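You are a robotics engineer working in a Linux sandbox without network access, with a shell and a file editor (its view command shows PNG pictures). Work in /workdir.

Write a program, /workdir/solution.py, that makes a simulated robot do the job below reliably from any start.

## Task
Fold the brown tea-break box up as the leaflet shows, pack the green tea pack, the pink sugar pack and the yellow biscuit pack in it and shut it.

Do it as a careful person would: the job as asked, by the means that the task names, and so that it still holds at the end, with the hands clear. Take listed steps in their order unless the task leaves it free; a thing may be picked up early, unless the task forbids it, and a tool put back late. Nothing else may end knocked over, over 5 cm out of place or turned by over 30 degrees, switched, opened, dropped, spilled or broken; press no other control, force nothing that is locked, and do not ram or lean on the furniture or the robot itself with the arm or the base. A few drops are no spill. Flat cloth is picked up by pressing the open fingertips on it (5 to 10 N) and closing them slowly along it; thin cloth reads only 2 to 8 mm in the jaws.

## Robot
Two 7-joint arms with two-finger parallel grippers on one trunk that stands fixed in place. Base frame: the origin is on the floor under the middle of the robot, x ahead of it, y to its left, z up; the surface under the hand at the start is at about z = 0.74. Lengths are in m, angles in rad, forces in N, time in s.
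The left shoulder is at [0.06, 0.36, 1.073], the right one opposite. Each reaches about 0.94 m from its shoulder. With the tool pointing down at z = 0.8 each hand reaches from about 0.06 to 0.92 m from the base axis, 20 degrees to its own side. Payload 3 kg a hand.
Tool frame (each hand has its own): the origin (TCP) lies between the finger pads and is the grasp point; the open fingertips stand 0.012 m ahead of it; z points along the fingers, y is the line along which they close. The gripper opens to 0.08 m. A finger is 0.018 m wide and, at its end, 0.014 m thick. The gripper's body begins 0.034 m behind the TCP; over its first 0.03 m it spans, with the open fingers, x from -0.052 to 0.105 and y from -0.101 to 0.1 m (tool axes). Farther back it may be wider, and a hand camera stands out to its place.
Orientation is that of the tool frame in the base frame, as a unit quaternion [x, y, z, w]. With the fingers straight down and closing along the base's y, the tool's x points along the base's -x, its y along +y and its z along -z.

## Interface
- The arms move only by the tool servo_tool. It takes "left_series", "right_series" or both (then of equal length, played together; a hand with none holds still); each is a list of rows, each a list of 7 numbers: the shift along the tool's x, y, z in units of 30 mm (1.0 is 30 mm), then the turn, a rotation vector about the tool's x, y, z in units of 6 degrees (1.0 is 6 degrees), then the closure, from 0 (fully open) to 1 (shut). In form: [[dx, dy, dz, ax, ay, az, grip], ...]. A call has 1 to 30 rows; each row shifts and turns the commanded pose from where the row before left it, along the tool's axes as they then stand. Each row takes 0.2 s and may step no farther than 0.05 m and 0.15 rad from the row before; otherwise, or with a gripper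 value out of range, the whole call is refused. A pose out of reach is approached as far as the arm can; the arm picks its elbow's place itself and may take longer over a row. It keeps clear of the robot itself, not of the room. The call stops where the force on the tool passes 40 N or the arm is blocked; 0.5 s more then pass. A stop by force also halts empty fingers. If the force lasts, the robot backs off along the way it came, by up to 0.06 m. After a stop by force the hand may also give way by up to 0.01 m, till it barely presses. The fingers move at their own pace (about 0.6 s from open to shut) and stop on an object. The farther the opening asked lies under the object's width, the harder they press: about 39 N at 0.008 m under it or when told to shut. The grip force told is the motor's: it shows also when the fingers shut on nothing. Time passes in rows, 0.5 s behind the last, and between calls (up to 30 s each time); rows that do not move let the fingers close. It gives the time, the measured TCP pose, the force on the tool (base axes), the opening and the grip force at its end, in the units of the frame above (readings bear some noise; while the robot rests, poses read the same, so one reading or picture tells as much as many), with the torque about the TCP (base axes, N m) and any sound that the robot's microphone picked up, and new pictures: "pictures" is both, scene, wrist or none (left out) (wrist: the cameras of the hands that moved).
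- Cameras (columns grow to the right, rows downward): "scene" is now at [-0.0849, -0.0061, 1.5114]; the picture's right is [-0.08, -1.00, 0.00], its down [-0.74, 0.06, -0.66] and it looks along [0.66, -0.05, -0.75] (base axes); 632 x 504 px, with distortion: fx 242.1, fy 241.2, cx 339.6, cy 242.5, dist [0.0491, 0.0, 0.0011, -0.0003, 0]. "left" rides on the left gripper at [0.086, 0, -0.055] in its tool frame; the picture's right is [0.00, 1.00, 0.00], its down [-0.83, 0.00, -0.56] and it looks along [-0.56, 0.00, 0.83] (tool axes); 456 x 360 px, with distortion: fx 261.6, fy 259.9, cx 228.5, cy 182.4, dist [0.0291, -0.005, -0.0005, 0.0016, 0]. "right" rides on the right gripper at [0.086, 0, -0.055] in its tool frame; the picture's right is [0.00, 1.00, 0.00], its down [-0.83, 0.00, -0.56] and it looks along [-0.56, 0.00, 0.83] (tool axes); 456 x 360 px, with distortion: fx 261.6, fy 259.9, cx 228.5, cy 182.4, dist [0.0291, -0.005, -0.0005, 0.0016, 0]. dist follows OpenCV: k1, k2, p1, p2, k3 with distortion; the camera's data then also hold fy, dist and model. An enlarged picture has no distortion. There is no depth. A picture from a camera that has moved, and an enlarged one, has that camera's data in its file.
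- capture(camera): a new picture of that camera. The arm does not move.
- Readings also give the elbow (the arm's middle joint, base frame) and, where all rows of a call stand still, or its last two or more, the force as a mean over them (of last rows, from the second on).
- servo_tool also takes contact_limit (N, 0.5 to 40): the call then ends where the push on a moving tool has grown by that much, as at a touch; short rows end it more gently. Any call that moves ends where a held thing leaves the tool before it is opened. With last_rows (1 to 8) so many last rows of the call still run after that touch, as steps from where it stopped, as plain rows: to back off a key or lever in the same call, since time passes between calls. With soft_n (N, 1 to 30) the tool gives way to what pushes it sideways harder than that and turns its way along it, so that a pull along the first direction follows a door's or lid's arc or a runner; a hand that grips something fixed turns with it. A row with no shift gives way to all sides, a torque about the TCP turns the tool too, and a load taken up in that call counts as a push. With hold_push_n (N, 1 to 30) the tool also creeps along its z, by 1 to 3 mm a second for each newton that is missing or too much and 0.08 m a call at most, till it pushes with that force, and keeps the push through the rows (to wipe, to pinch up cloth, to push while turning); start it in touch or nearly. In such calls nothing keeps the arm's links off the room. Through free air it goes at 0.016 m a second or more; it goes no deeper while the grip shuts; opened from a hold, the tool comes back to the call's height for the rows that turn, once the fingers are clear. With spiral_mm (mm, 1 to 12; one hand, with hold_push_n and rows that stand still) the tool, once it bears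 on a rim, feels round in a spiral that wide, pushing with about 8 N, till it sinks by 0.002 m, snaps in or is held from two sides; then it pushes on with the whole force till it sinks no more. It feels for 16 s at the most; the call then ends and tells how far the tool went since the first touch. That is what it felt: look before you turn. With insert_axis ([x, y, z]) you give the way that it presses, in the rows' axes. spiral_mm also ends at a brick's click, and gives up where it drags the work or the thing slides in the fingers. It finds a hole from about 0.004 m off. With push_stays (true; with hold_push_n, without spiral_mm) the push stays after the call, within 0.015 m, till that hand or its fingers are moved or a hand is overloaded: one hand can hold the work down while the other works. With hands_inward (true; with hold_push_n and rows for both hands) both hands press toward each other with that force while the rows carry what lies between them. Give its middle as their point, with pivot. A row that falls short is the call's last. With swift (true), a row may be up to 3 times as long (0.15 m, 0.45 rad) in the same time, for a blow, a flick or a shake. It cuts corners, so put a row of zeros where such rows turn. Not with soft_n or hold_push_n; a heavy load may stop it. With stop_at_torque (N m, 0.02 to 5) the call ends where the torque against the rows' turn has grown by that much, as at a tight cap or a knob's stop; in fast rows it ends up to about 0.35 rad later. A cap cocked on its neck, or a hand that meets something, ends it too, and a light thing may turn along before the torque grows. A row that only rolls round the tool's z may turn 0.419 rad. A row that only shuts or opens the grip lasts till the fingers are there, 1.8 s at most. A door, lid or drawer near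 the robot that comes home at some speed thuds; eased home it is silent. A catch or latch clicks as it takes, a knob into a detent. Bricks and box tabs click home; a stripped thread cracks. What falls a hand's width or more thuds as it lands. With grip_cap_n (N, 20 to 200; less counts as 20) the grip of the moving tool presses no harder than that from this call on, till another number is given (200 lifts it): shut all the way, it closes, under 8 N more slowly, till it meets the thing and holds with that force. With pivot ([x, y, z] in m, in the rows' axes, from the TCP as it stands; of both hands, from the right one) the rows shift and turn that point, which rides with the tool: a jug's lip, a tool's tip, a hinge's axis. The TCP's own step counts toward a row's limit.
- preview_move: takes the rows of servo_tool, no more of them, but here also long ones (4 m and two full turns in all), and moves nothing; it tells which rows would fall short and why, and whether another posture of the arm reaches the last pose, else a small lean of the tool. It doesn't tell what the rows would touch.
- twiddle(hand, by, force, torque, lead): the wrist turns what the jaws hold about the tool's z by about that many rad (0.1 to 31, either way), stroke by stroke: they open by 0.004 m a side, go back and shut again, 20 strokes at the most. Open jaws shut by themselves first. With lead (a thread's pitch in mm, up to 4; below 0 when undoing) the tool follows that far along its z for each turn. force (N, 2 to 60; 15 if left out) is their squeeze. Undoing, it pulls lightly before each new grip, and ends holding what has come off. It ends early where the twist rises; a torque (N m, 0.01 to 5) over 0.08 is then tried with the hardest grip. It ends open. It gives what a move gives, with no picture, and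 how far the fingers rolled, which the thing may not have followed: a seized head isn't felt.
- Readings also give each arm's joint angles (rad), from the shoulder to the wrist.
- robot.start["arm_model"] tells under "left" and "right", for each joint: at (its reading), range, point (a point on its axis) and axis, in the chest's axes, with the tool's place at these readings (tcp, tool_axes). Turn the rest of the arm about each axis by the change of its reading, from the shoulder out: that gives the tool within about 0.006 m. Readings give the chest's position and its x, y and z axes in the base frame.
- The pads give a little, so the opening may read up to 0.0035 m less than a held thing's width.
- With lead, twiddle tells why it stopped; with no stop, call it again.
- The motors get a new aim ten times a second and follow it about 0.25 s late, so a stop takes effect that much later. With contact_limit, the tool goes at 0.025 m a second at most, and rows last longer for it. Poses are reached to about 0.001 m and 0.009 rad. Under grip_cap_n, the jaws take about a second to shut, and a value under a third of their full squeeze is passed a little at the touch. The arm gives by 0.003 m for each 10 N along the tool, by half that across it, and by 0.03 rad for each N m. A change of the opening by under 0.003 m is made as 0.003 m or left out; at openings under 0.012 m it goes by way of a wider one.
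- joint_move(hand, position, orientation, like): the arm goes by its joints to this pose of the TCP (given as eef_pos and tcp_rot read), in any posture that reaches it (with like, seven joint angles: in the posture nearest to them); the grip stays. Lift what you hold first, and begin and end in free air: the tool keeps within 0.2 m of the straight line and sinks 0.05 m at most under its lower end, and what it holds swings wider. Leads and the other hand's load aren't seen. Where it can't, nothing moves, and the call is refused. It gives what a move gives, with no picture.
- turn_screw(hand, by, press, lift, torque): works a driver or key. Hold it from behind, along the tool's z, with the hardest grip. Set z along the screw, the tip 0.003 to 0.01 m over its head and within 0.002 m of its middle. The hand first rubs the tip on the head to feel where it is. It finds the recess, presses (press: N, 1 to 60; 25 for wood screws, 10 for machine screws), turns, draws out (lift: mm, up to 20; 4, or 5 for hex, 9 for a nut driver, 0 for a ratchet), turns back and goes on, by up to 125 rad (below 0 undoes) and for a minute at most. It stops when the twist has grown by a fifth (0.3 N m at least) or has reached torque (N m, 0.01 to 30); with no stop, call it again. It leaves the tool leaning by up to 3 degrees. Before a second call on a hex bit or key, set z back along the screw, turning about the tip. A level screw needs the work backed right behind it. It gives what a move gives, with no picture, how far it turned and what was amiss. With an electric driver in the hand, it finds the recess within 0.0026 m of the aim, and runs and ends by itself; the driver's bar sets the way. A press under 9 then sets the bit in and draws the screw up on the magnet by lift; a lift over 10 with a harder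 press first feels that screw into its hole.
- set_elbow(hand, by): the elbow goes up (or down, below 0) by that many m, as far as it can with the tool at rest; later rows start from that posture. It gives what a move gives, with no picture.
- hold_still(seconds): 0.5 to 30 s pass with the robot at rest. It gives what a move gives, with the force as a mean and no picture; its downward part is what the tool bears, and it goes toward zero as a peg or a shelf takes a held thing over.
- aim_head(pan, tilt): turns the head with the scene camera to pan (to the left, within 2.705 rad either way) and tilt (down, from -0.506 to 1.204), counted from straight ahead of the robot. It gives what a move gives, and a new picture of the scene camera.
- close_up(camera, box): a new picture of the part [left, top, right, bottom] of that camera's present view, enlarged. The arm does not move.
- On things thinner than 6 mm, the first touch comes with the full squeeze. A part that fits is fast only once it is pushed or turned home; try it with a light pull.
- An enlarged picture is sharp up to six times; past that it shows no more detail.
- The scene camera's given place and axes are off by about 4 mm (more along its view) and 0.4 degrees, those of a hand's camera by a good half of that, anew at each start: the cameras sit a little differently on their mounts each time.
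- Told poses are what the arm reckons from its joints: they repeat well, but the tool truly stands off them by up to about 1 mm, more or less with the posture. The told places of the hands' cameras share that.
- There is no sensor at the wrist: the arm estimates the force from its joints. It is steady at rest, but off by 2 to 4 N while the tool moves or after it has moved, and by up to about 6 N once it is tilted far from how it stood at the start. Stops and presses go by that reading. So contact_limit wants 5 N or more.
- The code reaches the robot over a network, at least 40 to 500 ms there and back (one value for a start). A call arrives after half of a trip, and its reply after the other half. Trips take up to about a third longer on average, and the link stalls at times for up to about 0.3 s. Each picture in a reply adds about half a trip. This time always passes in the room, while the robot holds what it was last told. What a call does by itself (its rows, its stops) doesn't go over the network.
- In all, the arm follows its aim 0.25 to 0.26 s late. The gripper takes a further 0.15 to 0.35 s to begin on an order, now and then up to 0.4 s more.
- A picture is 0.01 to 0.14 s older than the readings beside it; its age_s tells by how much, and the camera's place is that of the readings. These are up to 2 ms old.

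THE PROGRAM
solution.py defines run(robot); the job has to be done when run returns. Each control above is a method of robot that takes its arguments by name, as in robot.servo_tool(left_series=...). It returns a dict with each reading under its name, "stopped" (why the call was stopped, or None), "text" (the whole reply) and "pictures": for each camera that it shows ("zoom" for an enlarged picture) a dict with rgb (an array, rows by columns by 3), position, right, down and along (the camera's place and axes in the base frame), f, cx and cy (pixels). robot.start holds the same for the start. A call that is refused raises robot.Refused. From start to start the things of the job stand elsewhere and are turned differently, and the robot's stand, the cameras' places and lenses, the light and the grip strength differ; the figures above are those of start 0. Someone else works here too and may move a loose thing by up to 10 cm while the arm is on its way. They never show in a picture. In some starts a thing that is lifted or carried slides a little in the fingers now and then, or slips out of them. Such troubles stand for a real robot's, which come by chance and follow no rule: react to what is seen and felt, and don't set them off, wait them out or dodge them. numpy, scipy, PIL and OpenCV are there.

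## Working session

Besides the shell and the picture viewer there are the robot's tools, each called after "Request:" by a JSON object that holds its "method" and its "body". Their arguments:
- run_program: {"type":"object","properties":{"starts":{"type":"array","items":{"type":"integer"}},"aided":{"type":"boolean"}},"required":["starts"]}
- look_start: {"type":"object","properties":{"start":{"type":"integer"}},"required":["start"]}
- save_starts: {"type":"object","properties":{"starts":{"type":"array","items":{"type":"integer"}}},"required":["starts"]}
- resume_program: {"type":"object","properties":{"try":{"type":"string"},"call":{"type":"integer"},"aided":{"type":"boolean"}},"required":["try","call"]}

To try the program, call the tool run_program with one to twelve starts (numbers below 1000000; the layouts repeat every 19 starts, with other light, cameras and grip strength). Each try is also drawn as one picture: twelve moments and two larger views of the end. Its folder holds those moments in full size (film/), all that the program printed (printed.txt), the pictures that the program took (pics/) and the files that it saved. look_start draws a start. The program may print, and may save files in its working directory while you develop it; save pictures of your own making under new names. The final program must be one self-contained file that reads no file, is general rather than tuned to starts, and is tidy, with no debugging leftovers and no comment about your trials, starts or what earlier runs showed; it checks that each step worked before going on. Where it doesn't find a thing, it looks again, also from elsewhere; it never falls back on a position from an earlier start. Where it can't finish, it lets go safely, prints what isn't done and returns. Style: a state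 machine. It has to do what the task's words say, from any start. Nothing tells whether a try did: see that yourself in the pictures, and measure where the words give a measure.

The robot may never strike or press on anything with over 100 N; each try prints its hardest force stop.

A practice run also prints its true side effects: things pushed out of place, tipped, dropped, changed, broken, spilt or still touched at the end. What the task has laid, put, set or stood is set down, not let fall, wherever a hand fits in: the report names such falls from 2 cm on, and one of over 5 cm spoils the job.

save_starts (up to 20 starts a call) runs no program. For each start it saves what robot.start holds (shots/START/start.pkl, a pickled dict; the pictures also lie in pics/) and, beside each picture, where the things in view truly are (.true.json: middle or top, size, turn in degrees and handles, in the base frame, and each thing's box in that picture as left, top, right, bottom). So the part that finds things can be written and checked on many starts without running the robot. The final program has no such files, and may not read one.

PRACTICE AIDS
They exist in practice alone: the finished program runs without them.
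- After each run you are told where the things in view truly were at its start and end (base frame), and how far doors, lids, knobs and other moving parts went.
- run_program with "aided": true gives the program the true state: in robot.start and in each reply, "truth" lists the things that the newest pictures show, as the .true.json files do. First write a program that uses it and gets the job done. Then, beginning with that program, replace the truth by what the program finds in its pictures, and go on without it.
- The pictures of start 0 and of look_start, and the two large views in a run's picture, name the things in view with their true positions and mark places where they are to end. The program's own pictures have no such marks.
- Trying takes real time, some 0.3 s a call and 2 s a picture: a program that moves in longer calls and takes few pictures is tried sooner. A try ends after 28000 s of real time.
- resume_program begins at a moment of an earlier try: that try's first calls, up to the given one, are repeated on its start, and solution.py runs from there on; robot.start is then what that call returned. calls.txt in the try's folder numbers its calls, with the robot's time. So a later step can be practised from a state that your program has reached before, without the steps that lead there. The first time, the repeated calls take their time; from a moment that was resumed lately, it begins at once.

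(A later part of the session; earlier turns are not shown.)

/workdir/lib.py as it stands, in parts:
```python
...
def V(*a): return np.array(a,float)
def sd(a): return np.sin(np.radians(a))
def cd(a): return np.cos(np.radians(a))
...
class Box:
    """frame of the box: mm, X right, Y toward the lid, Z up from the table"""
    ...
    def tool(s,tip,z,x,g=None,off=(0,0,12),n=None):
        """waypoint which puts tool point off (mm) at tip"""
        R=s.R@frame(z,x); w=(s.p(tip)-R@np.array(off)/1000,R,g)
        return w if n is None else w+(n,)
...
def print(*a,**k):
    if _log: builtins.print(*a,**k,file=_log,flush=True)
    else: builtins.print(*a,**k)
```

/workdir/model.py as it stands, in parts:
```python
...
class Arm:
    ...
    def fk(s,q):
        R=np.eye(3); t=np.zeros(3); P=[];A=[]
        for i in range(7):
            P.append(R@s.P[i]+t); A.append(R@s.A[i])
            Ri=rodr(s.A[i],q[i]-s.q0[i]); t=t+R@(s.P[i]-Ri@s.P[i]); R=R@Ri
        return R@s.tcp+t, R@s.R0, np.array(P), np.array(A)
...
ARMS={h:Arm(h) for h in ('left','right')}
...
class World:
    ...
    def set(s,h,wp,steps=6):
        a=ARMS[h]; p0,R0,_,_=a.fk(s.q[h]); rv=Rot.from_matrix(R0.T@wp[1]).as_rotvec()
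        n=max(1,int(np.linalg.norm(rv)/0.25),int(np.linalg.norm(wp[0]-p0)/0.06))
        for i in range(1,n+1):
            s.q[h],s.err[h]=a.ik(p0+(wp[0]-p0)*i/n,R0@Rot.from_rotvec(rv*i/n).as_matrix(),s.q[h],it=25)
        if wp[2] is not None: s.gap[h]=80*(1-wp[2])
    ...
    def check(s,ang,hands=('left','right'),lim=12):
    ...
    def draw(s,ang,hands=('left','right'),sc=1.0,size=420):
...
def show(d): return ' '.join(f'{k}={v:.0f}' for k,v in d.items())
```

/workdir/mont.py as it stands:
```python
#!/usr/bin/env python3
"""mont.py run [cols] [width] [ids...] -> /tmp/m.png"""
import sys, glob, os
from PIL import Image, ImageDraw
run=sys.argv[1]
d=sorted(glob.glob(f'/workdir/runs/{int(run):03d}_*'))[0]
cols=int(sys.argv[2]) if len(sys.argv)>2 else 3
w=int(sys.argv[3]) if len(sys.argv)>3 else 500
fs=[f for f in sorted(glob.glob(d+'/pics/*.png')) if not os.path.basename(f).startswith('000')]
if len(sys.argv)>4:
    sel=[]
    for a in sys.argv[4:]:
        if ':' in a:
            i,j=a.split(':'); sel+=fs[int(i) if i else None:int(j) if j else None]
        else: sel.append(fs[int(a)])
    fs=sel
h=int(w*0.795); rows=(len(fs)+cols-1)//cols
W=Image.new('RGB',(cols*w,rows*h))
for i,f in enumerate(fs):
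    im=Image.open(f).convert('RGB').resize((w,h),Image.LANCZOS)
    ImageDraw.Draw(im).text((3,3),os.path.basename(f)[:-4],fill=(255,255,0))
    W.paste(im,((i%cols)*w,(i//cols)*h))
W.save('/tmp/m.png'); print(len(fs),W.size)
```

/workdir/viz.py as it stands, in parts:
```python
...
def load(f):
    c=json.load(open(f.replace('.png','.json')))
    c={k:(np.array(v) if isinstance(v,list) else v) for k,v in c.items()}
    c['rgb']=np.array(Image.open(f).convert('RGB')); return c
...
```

```bash
cd /workdir; cat steps.py; cat solution.py; cat model.py; cat last.sh; ls runs; ls shots/1 shots/1/pics
```

```text
from lib import *
Z=V(0,0,1)
HAND={-1:'left',1:'right'}
class Stop(Exception): pass
def ok(r):
    if r['stopped']: raise Stop(r['stopped'])
    return r
def tipat(B,P,z,x,g,ox=0,oy=None):
    """waypoint with the finger tip's point (ox, lowest y edge or oy) at P"""
    Rm=frame(z,x)
    if oy is None: oy=0 if abs(Rm[2,1])<0.02 else -np.sign(Rm[2,1])*(14+40*(1-g))
    return B.tool(P,z,x,g,off=(ox,oy,12))
def pin_flap(R,B,s,h,X=222,lean=30):
    P=lambda z: tipat(B,(s*X,0,z),V(-s*sd(lean),0,-cd(lean)),V(s,0,0),0,ox=9)
    ok(R.go(h,P(70),P(15))); ok(R.go(h,P(5),v=0.04)); ok(R.go(h,P(-4),v=0.012))
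def tipz(R,B,h,wp_fn):
    pass
def front_wall(R,B,s,h,rep):
    X=s*80; z=V(s*sd(15),0,-cd(15))
    E=lambda y,zz: tipat(B,(X,y,zz),z,V(0,-1,0),1,ox=-9)
    height=lambda: (R.pos(h)[2]-E(0,0)[0][2])*1000
    ok(R.go(h,E(-100,70),E(-100,15))); ok(R.go(h,E(-100,5),v=0.04)); ok(R.go(h,E(-100,1),v=0.01))
    dz=height()-3; print('dz',dz)
    ok(R.go(h,E(-100,8),E(-125,8),v=0.06)); ok(R.go(h,E(-125,0.8+dz),v=0.012))
    print('height',height()-dz)
    def A(a,b): return E(-59-61.5*cd(a)-1.5*sd(a)+b,0.8+dz+61.5*sd(a))
    def Q(a,r=50): return E(-59-r*cd(a)-1.5*sd(a),1.5+r*sd(a)-1.5*cd(a))
    ok(R.go(h,A(0,4),v=0.01)); rep('in'); print('height',height()-dz)
    ok(R.go(h,A(5,4),A(10,4),A(20,4),A(30,3),v=0.015)); rep('30')
    ok(R.go(h,A(45,2),E(-91,48),E(-76,50),*[Q(a) for a in range(90,141,10)],v=0.04)); rep('140')
    R.call('hold_still',seconds=8); rep('held')
    ok(R.go(h,*[Q(a) for a in range(130,89,-10)],E(-100,52),E(-110,90),v=0.1)); rep('released')
import sys; sys.path.insert(0,'/workdir')
from steps import *
def run(robot):
    R=Rob(robot); R.cam('scene')
    B=truebox(robot.start)
    def rep(tag): report(R,B,tag,cam='right'); print('   elbows',fm(R.r['left_elbow'],2),fm(R.r['right_elbow'],2))
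    pin_flap(R,B,-1,'left'); hands(R,B)
    front_wall(R,B,-1,'right',rep)
"""kinematics + rough clearance model (development only)"""
import numpy as np, pickle
from scipy.spatial.transform import Rotation as Rot
from lib import V, rot, frame, unit, sd, cd, Box, DOWN
_st=pickle.load(open('/workdir/shots/0/start.pkl','rb')); AM=_st['arm_model']; CH=np.array([0,0,1.073])
def rodr(a,t):
    K=np.array([[0,-a[2],a[1]],[a[2],0,-a[0]],[-a[1],a[0],0]]); return np.eye(3)+np.sin(t)*K+(1-np.cos(t))*K@K
class Arm:
    def __init__(s,h):
        m=AM[h]; s.h=h; s.q0=np.array(m['at']); s.lim=np.array(m['range']); s.P=np.array(m['point'])+CH; s.A=np.array([unit(a) for a in m['axis']])
        s.tcp=np.array(m['tcp'])+CH; s.R0=Rot.from_matrix(np.array(m['tool_axes']).T).as_matrix()
    def fk(s,q):
        R=np.eye(3); t=np.zeros(3); P=[];A=[]
        for i in range(7):
            P.append(R@s.P[i]+t); A.append(R@s.A[i])
            Ri=rodr(s.A[i],q[i]-s.q0[i]); t=t+R@(s.P[i]-Ri@s.P[i]); R=R@Ri
        return R@s.tcp+t, R@s.R0, np.array(P), np.array(A)
    def ik(s,p,R,q,it=60,null=0.05):
        q=q.copy(); mid=s.lim.mean(1); half=(s.lim[:,1]-s.lim[:,0])/2
        for k in range(it):
            p0,R0,P,A=s.fk(q); e=np.r_[p-p0,0.3*Rot.from_matrix(R@R0.T).as_rotvec()]
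            J=np.vstack([np.cross(A,p0-P).T,0.3*A.T]); err=np.linalg.norm(e)
            if err<2e-4 and k>3: break
            Ji=J.T@np.linalg.inv(J@J.T+1e-4*np.eye(6))
            u=(q-mid)/half; g=-null*(u**7*4+0.3*(q-s.q0)/half)
            dq=Ji@e+(np.eye(7)-Ji@J)@g*(k<it-8); dq*=min(1,0.3/max(1e-9,abs(dq).max()))
            q=np.clip(q+dq,s.lim[:,0]+0.02,s.lim[:,1]-0.02)
        return q,err
    def margin(s,q): return np.minimum(q-s.lim[:,0],s.lim[:,1]-q)
    def spheres(s,q):
        p,R,P,A=s.fk(q); out=[]
        def cap(a,b,r,n): out.extend([(*(a+(b-a)*t),r) for t in np.linspace(0,1,n)])
        z=R[:,2]
        cap(p-z*0.135,p-z*0.235,0.047,4)
        cap(P[5]-A[5]*0.03,P[5]+A[5]*0.03,0.055,3); cap(P[5],p-z*0.207,0.05,3)
        sg=SIDE[s.h]
        cap(P[5]+A[5]*0.06*sg,P[5]+A[5]*0.085*sg,0.045,2)
        cap(P[5]+A[5]*0.085*sg,P[5]+A[5]*0.06*sg-A[4]*FORE[s.h]*0.16,0.035,5)
        cap(P[5]-A[4]*FORE[s.h]*0.19,P[5]-A[4]*FORE[s.h]*0.36,0.06,4)
        cap(P[3]-A[3]*0.05,P[3]+A[3]*0.05,0.065,3); cap(P[1],P[2],0.065,6)
        return np.array(out)
ARMS={h:Arm(h) for h in ('left','right')}
FORE={h:np.sign(a.A[4]@(a.P[5]-a.P[3])) for h,a in ARMS.items()}
SIDE={h:np.sign(a.A[5][1])*(1 if h=='right' else -1) for h,a in ARMS.items()}
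def _box(x0,x1,y0,y1,z0,z1,st=5):
    ax=[np.linspace(a,b,max(2,int(abs(b-a)/st)+1)) for a,b in ((x0,x1),(y0,y1),(z0,z1))]
    G=np.stack(np.meshgrid(*ax,indexing='ij'),-1); m=np.ones(G.shape[:3],bool); m[1:-1,1:-1,1:-1]=False
    return G[m]
def _body():
    b=_box(-1,1,-101,101,-34,-104,6); b=np.vstack([b,_box(-1,1,-101,101,-34,-36,6)*[0.5,1,1]])
    b[:,0]*=np.interp(-b[:,2],[34,104],[17,32])
    c=_box(-12,12,-13,13,-14,14); c=c@rot([0,1,0],-34).T+[93,0,-62]
    st=np.vstack([_box(-5,5,-5,5,-5,5,10)+V(25,0,-85)+(V(85,0,-62)-V(25,0,-85))*t for t in np.linspace(0,1,10)])
    return {'body':b,'cw':_box(-52,-30,-12,12,-36,-85),'cam':np.vstack([c,st])}
BODY=_body()
def hand_parts(gap):
    t=_box(-9,9,0,14,-7,12,3); f=_box(-10.5,10.5,0,1,-7,-34,3)
    f[:,1]=np.where(f[:,1]>0.5,np.interp(-f[:,2],[7,28],[14,26]),np.interp(-f[:,2],[7,28],[8,18]))
    def two(a): a=a+[0,gap/2,0]; return np.vstack([a,a*[1,-1,1]])
    return dict(BODY,tip=two(t),flare=two(f))
# ---- box panels: name -> (parent, hinge point, axis, polygon)
def _mir(p): return [(-x,y) for x,y in p]
EAR=[(100,61),(150,61),(153,65),(153,103),(130,117),(100,118.5)]
WING=[(92,124),(103,127),(115,135),(130,151),(145.5,171),(145.5,208),(92,227)]
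PAN={'base':(None,None,None,[(-103.3,-59),(103.3,-59),(103.3,59),(-103.3,59)]),
 'F':('base',(0,-59),(-1,0),[(-100,-59),(-100,-120.5),(100,-120.5),(100,-59)]),
 'B':('base',(0,59),(1,0),[(-100,59),(100,59),(100,120.5),(-100,120.5)]),
 'L':('B',(0,122),(1,0),[(-92,122),(92,122),(92,236.5),(-92,236.5)]),
 'Tuck':('L',(0,236.5),(1,0),[(-88,236.5),(88,236.5),(88,275),(75,292.6),(-75,292.6),(-88,275)])}
for k,sg in (('r',1),('l',-1)):
    m=(lambda p:p) if sg>0 else _mir
    PAN[k+'O']=('base',(sg*103.3,0),(0,-sg),m([(103.3,-59.5),(166.3,-59.5),(166.3,59.5),(103.3,59.5)]))
    PAN[k+'T']=(k+'O',(sg*166.3,0),(0,-sg),m([(166.3,-55.5),(173.1,-55.5),(173.1,55.5),(166.3,55.5)]))
    PAN[k+'I']=(k+'T',(sg*173.1,0),(0,-sg),m([(173.1,-55.5),(232.5,-52.5),(232.5,52.5),(173.1,55.5)]))
    PAN[k+'Be']=('B',(sg*100,0),(0,-sg),m(EAR)); PAN[k+'Fe']=('F',(sg*100,0),(0,-sg),m([(x,-y) for x,y in EAR]))
    PAN[k+'Lw']=('L',(sg*92,0),(0,-sg),m(WING))
def panel_frames(ang):
    Fr={}
    for n,(par,pt,ax,poly) in PAN.items():
        if par is None: Fr[n]=(np.eye(3),np.zeros(3)); continue
        R,t=Fr[par]; Ri=rot([*ax,0],ang.get(n,0)); P=V(*pt,1.5); Fr[n]=(R@Ri,t+R@(P-Ri@P))
    return Fr
def poly_dist(Q,poly):
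    poly=np.array(poly,float); a=poly; b=np.roll(poly,-1,0); e=b-a
    d=Q[:,None,:2]-a; t=np.clip((d*e).sum(-1)/(e*e).sum(-1),0,1); dist=np.linalg.norm(d-t[...,None]*e,axis=-1).min(1)
    cr=e[:,0]*d[...,1]-e[:,1]*d[...,0]; inside=(cr>=0).all(1)|(cr<=0).all(1)
    return np.hypot(np.where(inside,0,dist),Q[:,2]-1.5)-1.5
class World:
    def __init__(s,B,q=None):
        s.B=B; s.q=q or {h:a.q0.copy() for h,a in ARMS.items()}; s.gap={'left':0,'right':0}; s.err={}
    def set(s,h,wp,steps=6):
        a=ARMS[h]; p0,R0,_,_=a.fk(s.q[h]); rv=Rot.from_matrix(R0.T@wp[1]).as_rotvec()
        n=max(1,int(np.linalg.norm(rv)/0.25),int(np.linalg.norm(wp[0]-p0)/0.06))
        for i in range(1,n+1):
            s.q[h],s.err[h]=a.ik(p0+(wp[0]-p0)*i/n,R0@Rot.from_rotvec(rv*i/n).as_matrix(),s.q[h],it=25)
        if wp[2] is not None: s.gap[h]=80*(1-wp[2])
    def cloud(s,h):
        p,R,_,_=ARMS[h].fk(s.q[h]); out={}
        for k,P in hand_parts(s.gap[h]).items(): out[k]=np.c_[((p+P@R.T/1000)-s.B.o)@s.B.R*1000,np.zeros(len(P))]
        S=ARMS[h].spheres(s.q[h]); out['arm']=np.c_[(S[:,:3]-s.B.o)@s.B.R*1000,S[:,3]*1000]
        return out
    def check(s,ang,hands=('left','right'),lim=12):
        from scipy.spatial import cKDTree
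        Fr=panel_frames(ang); C={h:s.cloud(h) for h in hands}; res={}
        for h in hands:
            for k,P in C[h].items():
                if k!='tip': res[f'{h[0]}.{k}-table']=(P[:,2]-P[:,3]).min()
                for n,(R,t) in Fr.items(): res[f'{h[0]}.{k}-{n}']=(poly_dist((P[:,:3]-t)@R,PAN[n][3])-P[:,3]).min()
        out={k:v for k,v in res.items() if v<(lim if '.tip' not in k else 3)}
        if len(hands)==2:
            best=(1e9,'')
            for k,P in C['left'].items():
                for j,Q in C['right'].items():
                    if k=='arm' or j=='arm': d=(np.linalg.norm(P[:,None,:3]-Q[None,:,:3],axis=-1)-P[:,None,3]-Q[None,:,3]).min()
                    else: d=cKDTree(P[:,:3]).query(Q[:,:3])[0].min()
                    best=min(best,(d,f'LR.{k}-{j}'))
            out[best[1]]=best[0]
        for h in hands:
            m=ARMS[h].margin(s.q[h]); 
            if m.min()<0.25: out[f'{h[0]}.j{m.argmin()+1}']=np.degrees(m.min())
            S=ARMS[h].spheres(s.q[h]); wy=(S[:,1]-S[:,3]).min()+0.58
            if wy<0.08: out['wall']=wy*1000
            if s.err.get(h,0)>1e-3: out[f'{h[0]}.IKERR']=s.err[h]*1000
        return out
    def draw(s,ang,hands=('left','right'),sc=1.0,size=420):
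        import cv2
        Fr=panel_frames(ang); ims=[]
        for ex,ey,c in (((1,0,0),(0,1,0),(0,40,0)),((1,0,0),(0,0,1),(0,0,150)),((0,1,0),(0,0,1),(0,40,150))):
            im=np.full((size,size,3),255,np.uint8); M=np.array([ex,np.negative(ey)],float)*sc*size/520
            f=lambda P:((P-c)@M.T+size/2).round().astype(np.int32)
            for h in hands:
                col=(220,60,60) if h=='right' else (60,60,220)
                for k,P in s.cloud(h).items():
                    for (u,v),r in zip(f(P[:,:3]),P[:,3]): cv2.circle(im,(int(u),int(v)),int(r*sc*size/520),col if k!='arm' else tuple(int(160+x/3) for x in col),1 if r else -1)
            for n,(R,t) in Fr.items():
                P=np.c_[np.array(PAN[n][3]),np.full(len(PAN[n][3]),1.5)]@R.T+t; cv2.polylines(im,[f(P)],True,(120,70,0),1,cv2.LINE_AA)
            ims.append(im)
        return np.hstack(ims)
def show(d): return ' '.join(f'{k}={v:.0f}' for k,v in d.items())
#!/bin/bash
# last.sh [cols width ids...]: log of the newest run, and a montage
d=$(ls -d /workdir/runs/* | tail -1); echo $d; cat $d/log.txt; n=$(basename $d | cut -c1-3)
if [ -n "$1" ]; then python3 /workdir/mont.py $((10#$n)) "$@"; fi
002_start0
003_start1
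004_start1
005_start1
006_start1
007_start1
008_start1
009_start1
010_start1
011_start1
012_start1
013_start1
014_start1
015_start1
016_start1
017_start1
018_start1
019_start1
020_start1
021_start1
022_start1
023_start1
024_start1
shots/1:
pics
start.pkl

shots/1/pics:
000_left.json
000_left.png
000_left.true.json
000_right.json
000_right.png
000_right.true.json
000_scene.json
000_scene.png
000_scene.true.json
```

View /workdir/start0/pics/000_scene.png

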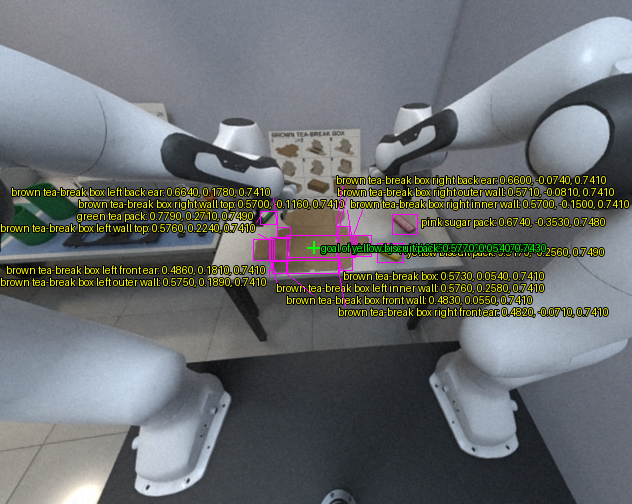

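```bash
cd /workdir; cat mont.py; cat viz.py; ls runs/024_start1 runs/024_start1/film runs/024_start1/pics; python3 -c "
import json
for t in json.load(open('shots/1/pics/000_scene.true.json')): print(t)
" | cut -c1-400 | head -40
```

```text
#!/usr/bin/env python3
"""mont.py run [cols] [width] [ids...] -> /tmp/m.png"""
import sys, glob, os
from PIL import Image, ImageDraw
run=sys.argv[1]
d=sorted(glob.glob(f'/workdir/runs/{int(run):03d}_*'))[0]
cols=int(sys.argv[2]) if len(sys.argv)>2 else 3
w=int(sys.argv[3]) if len(sys.argv)>3 else 500
fs=[f for f in sorted(glob.glob(d+'/pics/*.png')) if not os.path.basename(f).startswith('000')]
if len(sys.argv)>4:
    sel=[]
    for a in sys.argv[4:]:
        if ':' in a:
            i,j=a.split(':'); sel+=fs[int(i) if i else None:int(j) if j else None]
        else: sel.append(fs[int(a)])
    fs=sel
h=int(w*0.795); rows=(len(fs)+cols-1)//cols
W=Image.new('RGB',(cols*w,rows*h))
for i,f in enumerate(fs):
    im=Image.open(f).convert('RGB').resize((w,h),Image.LANCZOS)
    ImageDraw.Draw(im).text((3,3),os.path.basename(f)[:-4],fill=(255,255,0))
    W.paste(im,((i%cols)*w,(i//cols)*h))
W.save('/tmp/m.png'); print(len(fs),W.size)
import json, numpy as np, cv2
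from PIL import Image
def load(f):
    c=json.load(open(f.replace('.png','.json')))
    c={k:(np.array(v) if isinstance(v,list) else v) for k,v in c.items()}
    c['rgb']=np.array(Image.open(f).convert('RGB')); return c
def project(c,P):
    d=np.asarray(P,float)-c['position']; z=d@c['along']
    x,y=d@c['right']/z,d@c['down']/z
    if 'dist' in c:
        k1,k2,p1,p2,k3=c['dist']; r2=x*x+y*y; k=1+k1*r2+k2*r2**2+k3*r2**3
        x,y=x*k+2*p1*x*y+p2*(r2+2*x*x), y*k+p1*(r2+2*y*y)+2*p2*x*y
    uv=np.stack([c['cx']+c['f']*x,c['cy']+c.get('fy',c['f'])*y],-1)
    uv[z<=0]=-1
    return uv
def plane(c,o,ex,ey,xr,yr,res):
    xs=np.arange(xr[0],xr[1],res); ys=np.arange(yr[1],yr[0],-res)
    P=np.asarray(o)+xs[None,:,None]*np.asarray(ex)+ys[:,None,None]*np.asarray(ey)
    uv=project(c,P).astype(np.float32)
    return cv2.remap(c['rgb'],uv[...,0],uv[...,1],cv2.INTER_LINEAR)
def grid(im,xr,yr,res,step):
    im=im.copy(); ov=im.copy()
    for x in np.arange(np.ceil(xr[0]/step),xr[1]/step)*step:
        u=int(round((x-xr[0])/res)); cv2.line(ov,(u,0),(u,im.shape[0]),(0,255,255),1); cv2.putText(im,f'{x*1000:.0f}',(u+2,12),0,0.4,(255,255,0),1)
    for y in np.arange(np.ceil(yr[0]/step),yr[1]/step)*step:
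        v=int(round((yr[1]-y)/res)); cv2.line(ov,(0,v),(im.shape[1],v),(0,255,255),1); cv2.putText(im,f'{y*1000:.0f}',(2,v-2),0,0.4,(255,255,0),1)
    return cv2.addWeighted(im,0.75,ov,0.25,0)
runs/024_start1:
calls.txt
film
film.png
log.txt
pics
printed.txt
solution.py

runs/024_start1/film:
00_0s.png
01_0s.png
02_6s.png
03_6s.png
04_12s.png
05_12s.png
06_19s.png
07_19s.png
08_32s.png
09_32s.png
10_35s.png
11_35s.png

runs/024_start1/pics:
000_left.json
000_left.png
000_right.json
000_right.png
000_scene.json
000_scene.png
012_right.json
012_right.png
015_right.json
015_right.png
017_right.json
017_right.png
020_right.json
020_right.png
022_right.json
022_right.png
time_s
things
```

```bash
cd /workdir; python3 -c "
import json
d=json.load(open('shots/1/pics/000_scene.true.json'))
for t in d['things']: print(t)
" | cut -c1-520 | head -24; ls pics runs/002_start0/pics; cat runs/024_start1/printed.txt | head -30
```

```text
{'name': 'brown tea-break box', 'centre': [0.456, 0.022, 0.741], 'size': [0.206, 0.118, 0.003], 'yaw': -88.0, 'tilt': 0, 'foot_top_z': [0.74, 0.743], 'box': [282, 260, 358, 300]}
{'name': 'green tea pack', 'centre': [0.764, 0.262, 0.749], 'size': [0.1, 0.056, 0.018], 'yaw': 165.0, 'tilt': 0, 'foot_top_z': [0.74, 0.758], 'box': [233, 195, 260, 219]}
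{'name': 'brown tea-break box inside', 'top': [0.46, 0.022, 0.743], 'size': [0.162, 0.091], 'yaw': -88.0}
{'name': 'pink sugar pack', 'centre': [0.527, -0.311, 0.748], 'size': [0.105, 0.045, 0.017], 'yaw': -104.0, 'tilt': 0, 'foot_top_z': [0.74, 0.757], 'box': [411, 243, 449, 263]}
{'name': 'yellow biscuit pack', 'centre': [0.62, -0.225, 0.749], 'size': [0.09, 0.05, 0.018], 'yaw': 92.0, 'tilt': 0, 'foot_top_z': [0.74, 0.758], 'box': [381, 224, 412, 240]}
{'name': 'brown tea-break box right lid wing', 'centre': [0.639, -0.088, 0.741], 'handles': [[0.652, -0.111, 0.741]], 'moves': 'turns', 'axis': [-1.0, -0.03, 0.0], 'pivot': [0.636, -0.065, 0.741], 'now': 0.0, 'shut_open': [90.0, 0.0], 'box': [344, 220, 363, 244]}
{'name': 'brown tea-break box right inner wall', 'centre': [0.462, -0.182, 0.741], 'handles': [[0.463, -0.206, 0.741]], 'moves': 'turns', 'axis': [-1.0, -0.03, 0.0], 'pivot': [0.461, -0.151, 0.741], 'now': 0.0, 'shut_open': [90.0, 0.0], 'box': [377, 259, 405, 292]}
{'name': 'brown tea-break box right back ear', 'centre': [0.549, -0.102, 0.741], 'handles': [[0.546, -0.123, 0.741]], 'moves': 'turns', 'axis': [-1.0, -0.03, 0.0], 'pivot': [0.55, -0.076, 0.741], 'now': 0.0, 'shut_open': [90.0, 0.0], 'box': [349, 245, 370, 260]}
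{'name': 'brown tea-break box left back ear', 'centre': [0.541, 0.15, 0.741], 'handles': [[0.537, 0.171, 0.741]], 'moves': 'turns', 'axis': [1.0, 0.03, 0.0], 'pivot': [0.544, 0.124, 0.741], 'now': 0.0, 'shut_open': [90.0, 0.0], 'box': [265, 249, 284, 266]}
{'name': 'brown tea-break box right wall top', 'centre': [0.461, -0.148, 0.741], 'moves': 'turns', 'axis': [-1.0, -0.03, 0.0], 'pivot': [0.461, -0.145, 0.741], 'now': 0.0, 'shut_open': [90.0, 0.0], 'box': [374, 259, 383, 292]}
{'name': 'brown tea-break box left lid wing', 'centre': [0.633, 0.142, 0.741], 'handles': [[0.644, 0.165, 0.741]], 'moves': 'turns', 'axis': [1.0, 0.03, 0.0], 'pivot': [0.631, 0.119, 0.741], 'now': 0.0, 'shut_open': [90.0, 0.0], 'box': [270, 224, 288, 248]}
{'name': 'brown tea-break box left outer wall', 'centre': [0.452, 0.157, 0.741], 'moves': 'turns', 'axis': [1.0, 0.03, 0.0], 'pivot': [0.453, 0.125, 0.741], 'now': -0.0, 'shut_open': [90.0, 0.0], 'box': [257, 265, 283, 302]}
{'name': 'brown tea-break box left wall top', 'centre': [0.451, 0.191, 0.741], 'moves': 'turns', 'axis': [1.0, 0.03, 0.0], 'pivot': [0.451, 0.188, 0.741], 'now': 0.0, 'shut_open': [90.0, 0.0], 'box': [255, 267, 261, 301]}
{'name': 'brown tea-break box back wall', 'centre': [0.547, 0.024, 0.741], 'moves': 'turns', 'axis': [0.03, -1.0, 0.0], 'pivot': [0.515, 0.023, 0.741], 'now': -0.0, 'shut_open': [90.0, 0.0], 'box': [284, 244, 352, 265]}
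{'name': 'brown tea-break box right outer wall', 'centre': [0.46, -0.113, 0.741], 'moves': 'turns', 'axis': [-1.0, -0.03, 0.0], 'pivot': [0.459, -0.082, 0.741], 'now': -0.0, 'shut_open': [90.0, 0.0], 'box': [353, 258, 381, 294]}
{'name': 'brown tea-break box left inner wall', 'centre': [0.45, 0.226, 0.741], 'handles': [[0.449, 0.249, 0.741]], 'moves': 'turns', 'axis': [1.0, 0.03, 0.0], 'pivot': [0.451, 0.195, 0.741], 'now': 0.0, 'shut_open': [90.0, 0.0], 'box': [232, 267, 259, 302]}
pics:

runs/002_start0/pics:
000_left.json
000_left.png
000_right.json
000_right.png
000_scene.json
000_scene.png
001_zoom.json
001_zoom.png
002_zoom.json
002_zoom.png
```

View /workdir/runs/002_start0/pics/001_zoom.png

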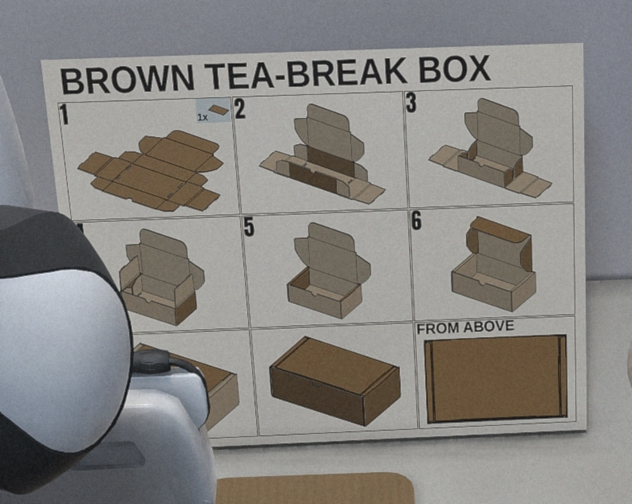

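View /workdir/runs/024_start1/film.png

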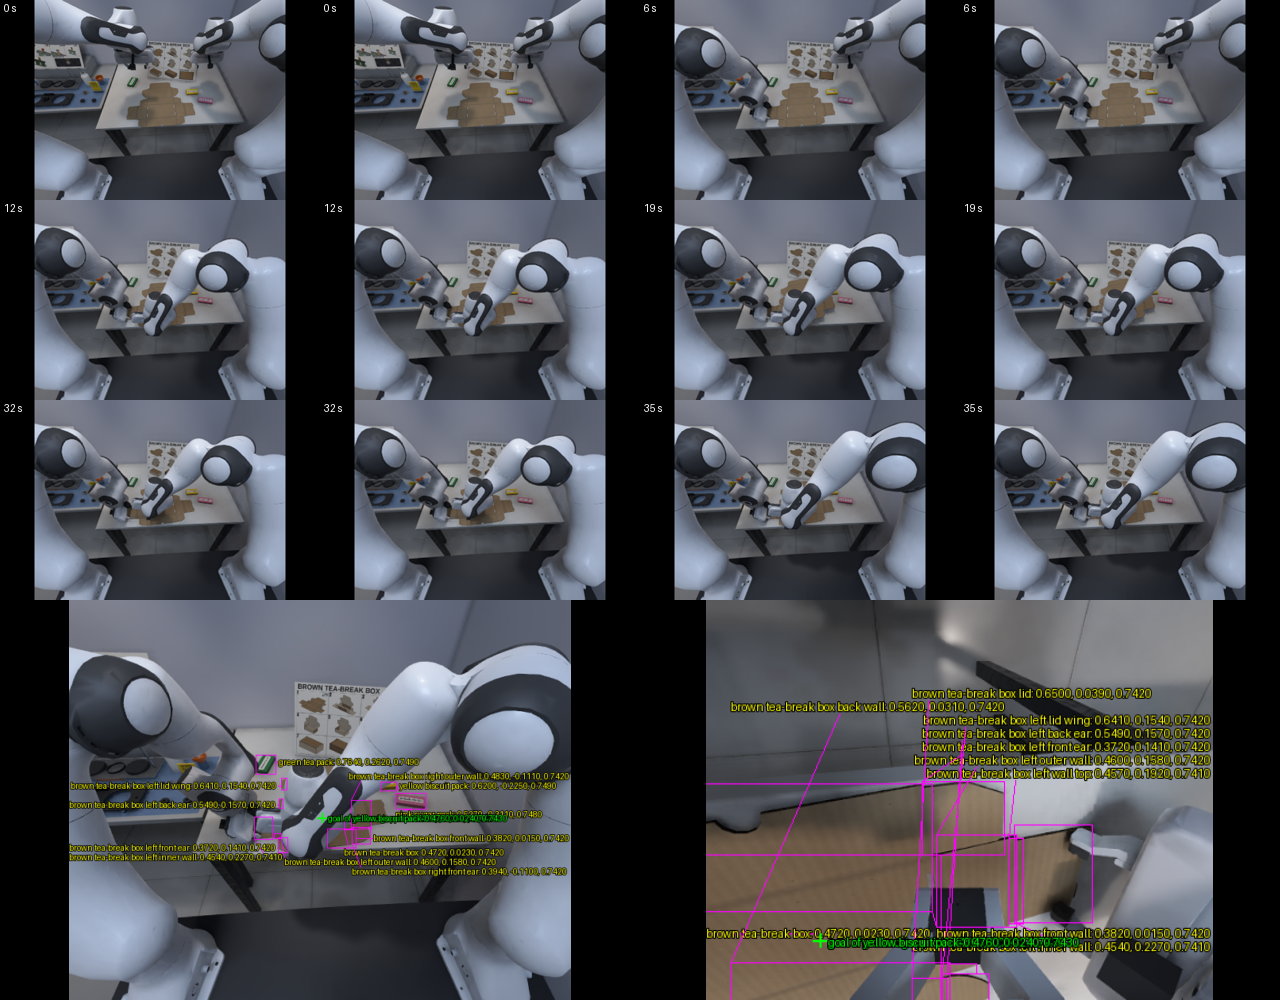

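```bash
cd /workdir
cat > t.py <<'E'
from model import *
from steps import tipat
import sys
LAY=[(.573,.054,-91),(.456,.022,-88.3),(.526,-.035,116),(.419,-.13,-73),(.442,-.062,-64),(.421,-.01,-57),(.394,-.004,-85),(.403,-.092,-91),(.397,-.17,-88),(.465,.035,-118),(.559,-.005,-91),(.51,-.074,-72),(.427,-.145,-127),(.435,0,-61),(.418,.055,-85),(.461,.006,-99),(.512,-.163,42),(.382,.026,-92),(.567,.023,-106)]
def side(B,h): # box-X side on which hand h lies
    return int(np.sign(B.R[1,0])*(1 if h=='left' else -1))
def lean(s,l): return V(-s*sd(l),0,-cd(l)),V(-s,0,0)
for k,L in enumerate(LAY):
    B=Box(*L)
    for pin,lift in (('left','right'),('right','left')):
        sp=side(B,pin); W=World(B)
        W.set(pin,B.tool((sp*35,30,0),*lean(sp,25),1-30/80,off=(-9,0,12)))
        out={}
        for a in (0,70):
            z,x=lean(-sp,22)
            W.set(lift,B.tool((-sp*45,-59-61.5*cd(a)-15,1+55*sd(a)),z,x,1,off=(-9,0,12)))
            for kk,v in W.check({'F':a}).items():
                if 'tip' in kk and 'LR' not in kk: continue
                kk='LR' if kk.startswith('LR.arm-arm') else kk
                out[kk]=min(out.get(kk,1e9),v)
        print(k,L[2],pin[0],show({a:b for a,b in out.items() if 'flare' not in a}))
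E
python3 t.py
```

```text
0 -91 l LR.body-cam=52 l.body-F=-0 LR.cam-body=11
0 -91 r LR=18 r.body-F=-0 LR.body-cam=11
1 -88.3 l LR=-7 l.body-F=-0 LR.cam-body=11
1 -88.3 r LR=-19 r.body-F=-0 LR.body-cam=11
2 116 l LR.body-cam=52 l.body-F=-0 LR.cam-body=11
2 116 r LR=-5 r.body-F=-0
3 -73 l LR=-25 r.j4=11 l.body-F=-0
3 -73 r LR.cam-body=52 l.j6=11 r.body-F=-0 LR.body-cam=11
4 -64 l LR=-18 l.j6=10 l.body-F=-0
4 -64 r LR.cam-body=52 l.j6=3 r.body-F=-0 LR.body-cam=11
5 -57 l LR=2 l.body-F=-0 LR.cam-body=11
5 -57 r LR.body-cam=11 l.j6=1 l.IKERR=33 r.body-F=-0
6 -85 l LR=-11 l.body-F=-0 LR.cam-body=11
6 -85 r LR=-12 r.body-F=-0 LR.body-cam=11
7 -91 l LR=-29 l.body-F=-0
7 -91 r LR.cam-body=52 l.j6=6 r.body-F=-0 LR.body-cam=11
8 -88 l LR=-8 r.j4=6 l.body-F=-0
8 -88 r LR.cam-body=52 r.body-F=-0 LR.body-cam=11
9 -118 l LR.body-cam=52 r.j6=2 l.body-F=-0 LR.cam-body=11
9 -118 r LR=-4 r.j6=11 r.body-F=-0
10 -91 l LR=50 l.body-F=-0 LR.cam-body=11
10 -91 r LR=48 r.body-F=-0 LR.body-cam=11
11 -72 l LR=-11 l.body-F=-0
11 -72 r LR.cam-body=52 r.body-F=-0 LR.body-cam=11
12 -127 l LR=-23 r.j5=7 l.body-F=-0
12 -127 r LR.cam-body=52 r.body-F=-0 LR.body-cam=11
13 -61 l LR=6 l.body-F=-0 LR.cam-body=11
13 -61 r LR.body-cam=11 l.j6=1 l.IKERR=22 r.body-F=-0
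14 -85 l LR=-0 l.body-F=-0 LR.cam-body=11
14 -85 r LR=-27 r.body-F=-0
15 -99 l LR=-5 l.body-F=-0 LR.cam-body=11
15 -99 r LR=-2 r.body-F=-0 LR.body-cam=11
16 42 l LR.body-cam=52 l.body-F=-0 LR.cam-body=11
16 42 r LR=-48 l.IKERR=38 r.body-F=-0
17 -92 l LR=-7 l.body-F=-0 LR.cam-body=11
17 -92 r LR=-13 r.body-F=-0
18 -106 l LR.body-cam=52 l.body-F=-0 LR.cam-body=11
18 -106 r LR=17 r.body-F=-0 LR.body-cam=11
```

```bash
cd /workdir; cat > t2.py <<'E'
from model import *
from PIL import Image
def lean(s,l): return V(-s*sd(l),0,-cd(l)),V(-s,0,0)
B=Box(.456,.022,-88.3); W=World(B)
W.set('left',B.tool((-35,30,0),*lean(-1,25),1-30/80,off=(-9,0,12)))
W.set('right',B.tool((45,-135,1),*lean(1,22),1,off=(-9,0,12)))
print(show(W.check({})))
for h in W.q:
    p,R,P,A=ARMS[h].fk(W.q[h]); print(h,np.round(W.q[h],2).tolist(),np.round(P[[0,1,3,5]],2).tolist(), np.round(ARMS[h].lim,2).tolist(), np.round(A[0],2).tolist())
Image.fromarray(W.draw({},sc=0.42,size=450)).save('/tmp/m.png')
E
python3 t2.py
```

```text
l.tip-base=-1 l.tip-B=-1 r.tip-F=-1 LR.arm-arm=-7
left [0.27, 0.59, 0.38, 2.27, 1.16, 0.17, 1.03] [[0.06, 0.36, 1.07], [0.06, 0.36, 1.07], [0.28, 0.27, 1.29], [0.41, 0.1, 0.96]] [[-2.86, 2.86], [-1.73, 1.73], [-2.86, 2.86], [0.1, 3.04], [-2.86, 2.86], [-0.58, 3.12], [-3.65, 2.08]] [0.0, 0.0, -1.0]
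right [0.46, 0.52, 0.51, 2.39, 2.02, 0.01, 0.4] [[0.06, -0.36, 1.07], [0.06, -0.36, 1.07], [0.24, -0.23, 1.31], [0.29, -0.03, 0.98]] [[-2.86, 2.86], [-1.73, 1.73], [-2.86, 2.86], [0.1, 3.04], [-2.86, 2.86], [-0.58, 3.12], [-3.65, 2.08]] [0.0, 0.0, 1.0]
```

View /tmp/m.png

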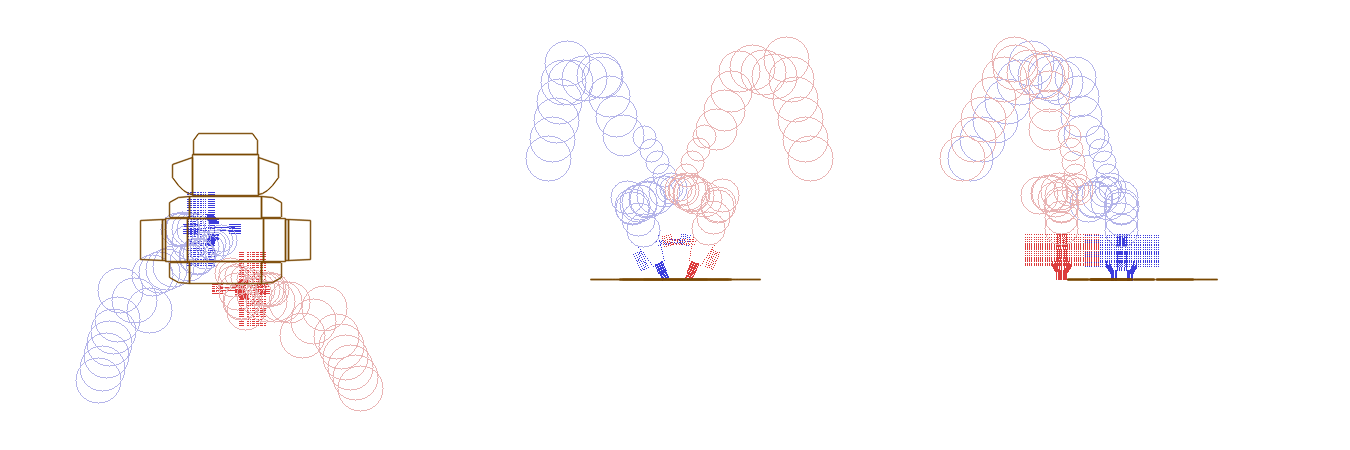

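```bash
cd /workdir; python3 - <<'E'
import re
s=open('model.py').read()
s=s.replace("""            u=(q-mid)/half; g=-null*(u**7*4+0.3*(q-s.q0)/half)
""","""            u=(q-mid)/half; g=-null*(u**7*4+0.3*(q-s.q0)/half)
            if s.ey is not None:
                Je=np.r_[np.cross(A[:3],P[3]-P[:3])[:,1],0,0,0,0]; g=-null*u**7*2+Je*(s.ey-P[3][1])*14
""").replace("m=AM[h]; s.h=h;","m=AM[h]; s.h=h; s.ey=None;")
open('model.py','w').write(s)
E
cat > t.py <<'E'
from model import *
import sys
LAY=[(.573,.054,-91),(.456,.022,-88.3),(.526,-.035,116),(.419,-.13,-73),(.442,-.062,-64),(.421,-.01,-57),(.394,-.004,-85),(.403,-.092,-91),(.397,-.17,-88),(.465,.035,-118),(.559,-.005,-91),(.51,-.074,-72),(.427,-.145,-127),(.435,0,-61),(.418,.055,-85),(.461,.006,-99),(.512,-.163,42),(.382,.026,-92),(.567,.023,-106)]
ARMS['left'].ey=0.50; ARMS['right'].ey=-0.44
def side(B,h): # box-X side on which hand h lies
    return int(np.sign(B.R[1,0])*(1 if h=='left' else -1))
def lean(s,l): return V(-s*sd(l),0,-cd(l)),V(-s,0,0)
for k,L in enumerate(LAY):
    B=Box(*L); txt=''
    for pin,lift in (('left','right'),('right','left')):
        sp=side(B,pin); W=World(B)
        W.set(pin,B.tool((sp*35,30,0),*lean(sp,25),1-30/80,off=(-9,0,12)))
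        out={}
        for a in (0,65):
            z,x=lean(-sp,22)
            W.set(lift,B.tool((-sp*55,-59-61.5*cd(a)-15,1+55*sd(a)),z,x,1,off=(-9,0,12)))
            for kk,v in W.check({'F':a}).items():
                if 'tip' in kk and 'LR' not in kk: continue
                kk='LR' if kk.startswith('LR.arm-arm') else ('lr' if kk.startswith('LR') else kk)
                out[kk]=min(out.get(kk,1e9),v)
        txt+='  | '+pin[0]+' '+show({a:b for a,b in out.items() if 'flare' not in a and 'body-F' not in a})
    print(k,L[2],txt,[round(ARMS[h].fk(W.q[h])[2][3][1].item(),2) for h in W.q])
E
python3 t.py
```

```text
0 -91   | l lr=19 l.j7=1 l.IKERR=3 r.j7=1  | r lr=19 l.j7=1 r.j7=1 r.IKERR=4 [0.4, -0.31]
1 -88.3   | l lr=19 l.j7=1 r.j6=14  | r LR=48 l.j6=1 l.IKERR=1 r.j7=1 lr=19 [0.4, -0.33]
2 116   | l lr=19 wall=40 r.j7=12  | r lr=20 l.j7=1 l.IKERR=3 wall=61 [0.28, -0.41]
3 -73   | l LR=30 l.j7=3 r.j4=7 wall=54 lr=19  | r lr=21 l.j6=1 l.IKERR=9 wall=43 [0.21, -0.43]
4 -64   | l lr=18 l.j6=1 l.IKERR=5 r.j4=12 wall=62  | r lr=21 l.j6=1 l.IKERR=9 wall=63 [0.24, -0.41]
5 -57   | l lr=10 l.j6=1 l.IKERR=29 wall=69  | r lr=24 l.j6=1 l.IKERR=18 wall=73 [0.25, -0.4]
6 -85   | l LR=16 r.j6=1 r.IKERR=18 wall=66  | r LR=28 l.j5=1 l.IKERR=4 r.j7=10 lr=19 [0.27, -0.34]
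7 -91   | l LR=41 l.j7=1 r.j5=1 r.IKERR=1 lr=19  | r LR=9 l.j6=1 l.IKERR=3 wall=74 [0.29, -0.4]
8 -88   | l LR=39 l.j7=1 lr=19 wall=25  | r lr=19 wall=41 l.j7=1 [0.19, -0.43]
9 -118   | l lr=21 l.j7=5 r.j6=1 r.IKERR=7  | r lr=19 r.j6=13 [0.45, -0.28]
10 -91   | l lr=18 l.j7=1 l.IKERR=5 r.j7=4  | r lr=19 l.j7=1 r.j7=1 l.IKERR=1 [0.35, -0.36]
11 -72   | l lr=19 l.j7=1 wall=61  | r lr=55 l.j6=1 wall=56 LR=14 l.IKERR=10 [0.27, -0.42]
12 -127   | l lr=12 l.j7=1 l.IKERR=52 r.j5=1 r.IKERR=7  | r lr=16 l.j7=1 l.IKERR=18 r.j6=1 wall=26 r.IKERR=4 [0.37, -0.45]
13 -61   | l lr=13 l.j6=1 l.IKERR=17 wall=79  | r lr=24 l.j6=1 l.IKERR=16 r.j7=12 wall=77 [0.28, -0.39]
14 -85   | l lr=19 l.j7=14 r.j6=9  | r lr=19 l.j6=1 l.IKERR=2 r.j7=1 [0.41, -0.3]
15 -99   | l lr=19 l.j7=1 l.IKERR=2 r.j6=1 r.IKERR=1  | r lr=19 r.j7=8 l.j7=10 [0.36, -0.32]
16 42   | l lr=19 l.j2=4 wall=40  | r lr=26 l.IKERR=38 r.j6=1 wall=57 r.IKERR=23 l.j2=12 [0.18, -0.41]
17 -92   | l LR=23 l.j7=13 r.j5=1 r.IKERR=2 lr=19  | r LR=14 l.j5=1 l.IKERR=4 lr=19 [0.31, -0.3]
18 -106   | l lr=18 l.j7=1 l.IKERR=7 r.j7=1  | r lr=19 l.j7=1 r.j7=1 [0.45, -0.3]
```

```bash
cd /workdir; cat > lay.py <<'E'
LAY=[(.573,.054,-91),(.456,.022,-88.3),(.526,-.035,116),(.419,-.13,-73),(.442,-.062,-64),(.421,-.01,-57),(.394,-.004,-85),(.403,-.092,-91),(.397,-.17,-88),(.465,.035,-118),(.559,-.005,-91),(.51,-.074,-72),(.427,-.145,-127),(.435,0,-61),(.418,.055,-85),(.461,.006,-99),(.512,-.163,42),(.382,.026,-92),(.567,.023,-106)]
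E
cat > t.py <<'E'
from model import *
from lay import LAY
def side(B,h): # box-X side on which hand h lies
    return int(np.sign(B.R[1,0])*(1 if h=='left' else -1))
for k,L in enumerate(LAY):
    B=Box(*L); txt=''
    fw=np.sign(B.R[0,1])
    for pin,lift in (('left','right'),('right','left')):
        sp=side(B,pin); W=World(B)
        l=30 if fw>0 else 0
        W.set(pin,B.tool((sp*40,10 if fw>0 else 35,0),V(0,-sd(l),-cd(l)),V(0,-fw,0),1-60/80,off=(-9,0,12)))
        txt+='  | '+pin[0]
        for a in (0,90,140):
            r=61.5 if a==0 else 50
            ll=0 if fw>0 else 20
            W.set(lift,B.tool((-sp*75,-59-r*cd(a)-2,1+r*sd(a)),V(0,sd(ll),-cd(ll)),V(0,-fw,0),1,off=(-9*fw,0,12)))
            out={}
            for kk,v in W.check({'F':a}).items():
                if 'tip' in kk and 'LR' not in kk: continue
                kk='LR' if kk.startswith('LR.arm-arm') else ('lr' if kk.startswith('LR') else kk)
                out[kk]=min(out.get(kk,1e9),v)
            txt+=' ['+show({a:b for a,b in out.items() if 'flare' not in a})+']'
    print(k,L[2],txt)
E
python3 t.py
```

```text
0 -91   | l [lr=46] [lr=1] [LR=-16]  | r [lr=46] [lr=1] [LR=-1]
1 -88.3   | l [lr=46] [lr=1] [LR=-10]  | r [lr=46] [lr=1] [LR=-4]
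2 116   | l [LR=25] [lr=20] [l.cw-F=6 LR=-17]  | r [lr=66] [lr=20] [r.cw-F=6 lr=6]
3 -73   | l [lr=46 r.j4=2] [lr=1 r.j4=9] [lr=2]  | r [lr=46] [lr=1] [LR=-22]
4 -64   | l [lr=46 r.j4=12] [lr=1] [lr=2]  | r [lr=46] [lr=1] [LR=-22]
5 -57   | l [lr=46] [lr=1] [lr=2]  | r [lr=46] [lr=1] [LR=-22]
6 -85   | l [lr=46 r.j4=13] [lr=1] [LR=-4]  | r [lr=46] [lr=1] [LR=-8]
7 -91   | l [lr=46 r.j4=4] [lr=1 r.j4=7] [lr=2 r.j4=14]  | r [lr=46] [lr=1] [LR=-15]
8 -88   | l [lr=7 r.j4=1 r.IKERR=60] [lr=2 r.j4=1 r.IKERR=11] [lr=2 r.j4=7]  | r [lr=46] [lr=1] [LR=-22]
9 -118   | l [lr=46] [lr=1] [LR=-23]  | r [lr=46] [lr=1] [lr=2]
10 -91   | l [lr=46] [lr=1] [LR=-10]  | r [lr=46] [lr=1] [LR=-8]
11 -72   | l [lr=46] [lr=1] [lr=2]  | r [lr=46] [lr=1] [LR=-22]
12 -127   | l [lr=46 r.j4=8] [lr=1 r.j4=7] [LR=-19 r.j4=10]  | r [lr=46] [lr=1] [LR=-9]
13 -61   | l [lr=46] [lr=1] [lr=2]  | r [lr=46] [lr=1] [LR=-21]
14 -85   | l [lr=46] [lr=1] [LR=-12]  | r [lr=46 l.j4=10] [lr=1 l.j4=13] [LR=-1]
15 -99   | l [lr=46] [lr=1] [LR=-15]  | r [lr=46] [lr=1] [LR=2]
16 42   | l [lr=66] [lr=20] [l.cw-F=6 lr=6]  | r [LR=-49 l.j4=11 l.IKERR=96] [LR=-16 l.IKERR=37] [r.cw-F=6 LR=-31]
17 -92   | l [lr=46] [lr=1] [LR=-12]  | r [lr=46 l.j4=9] [lr=1 l.j4=12] [LR=1]
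18 -106   | l [lr=46] [lr=1] [LR=-21]  | r [lr=46] [lr=1] [lr=2]
```

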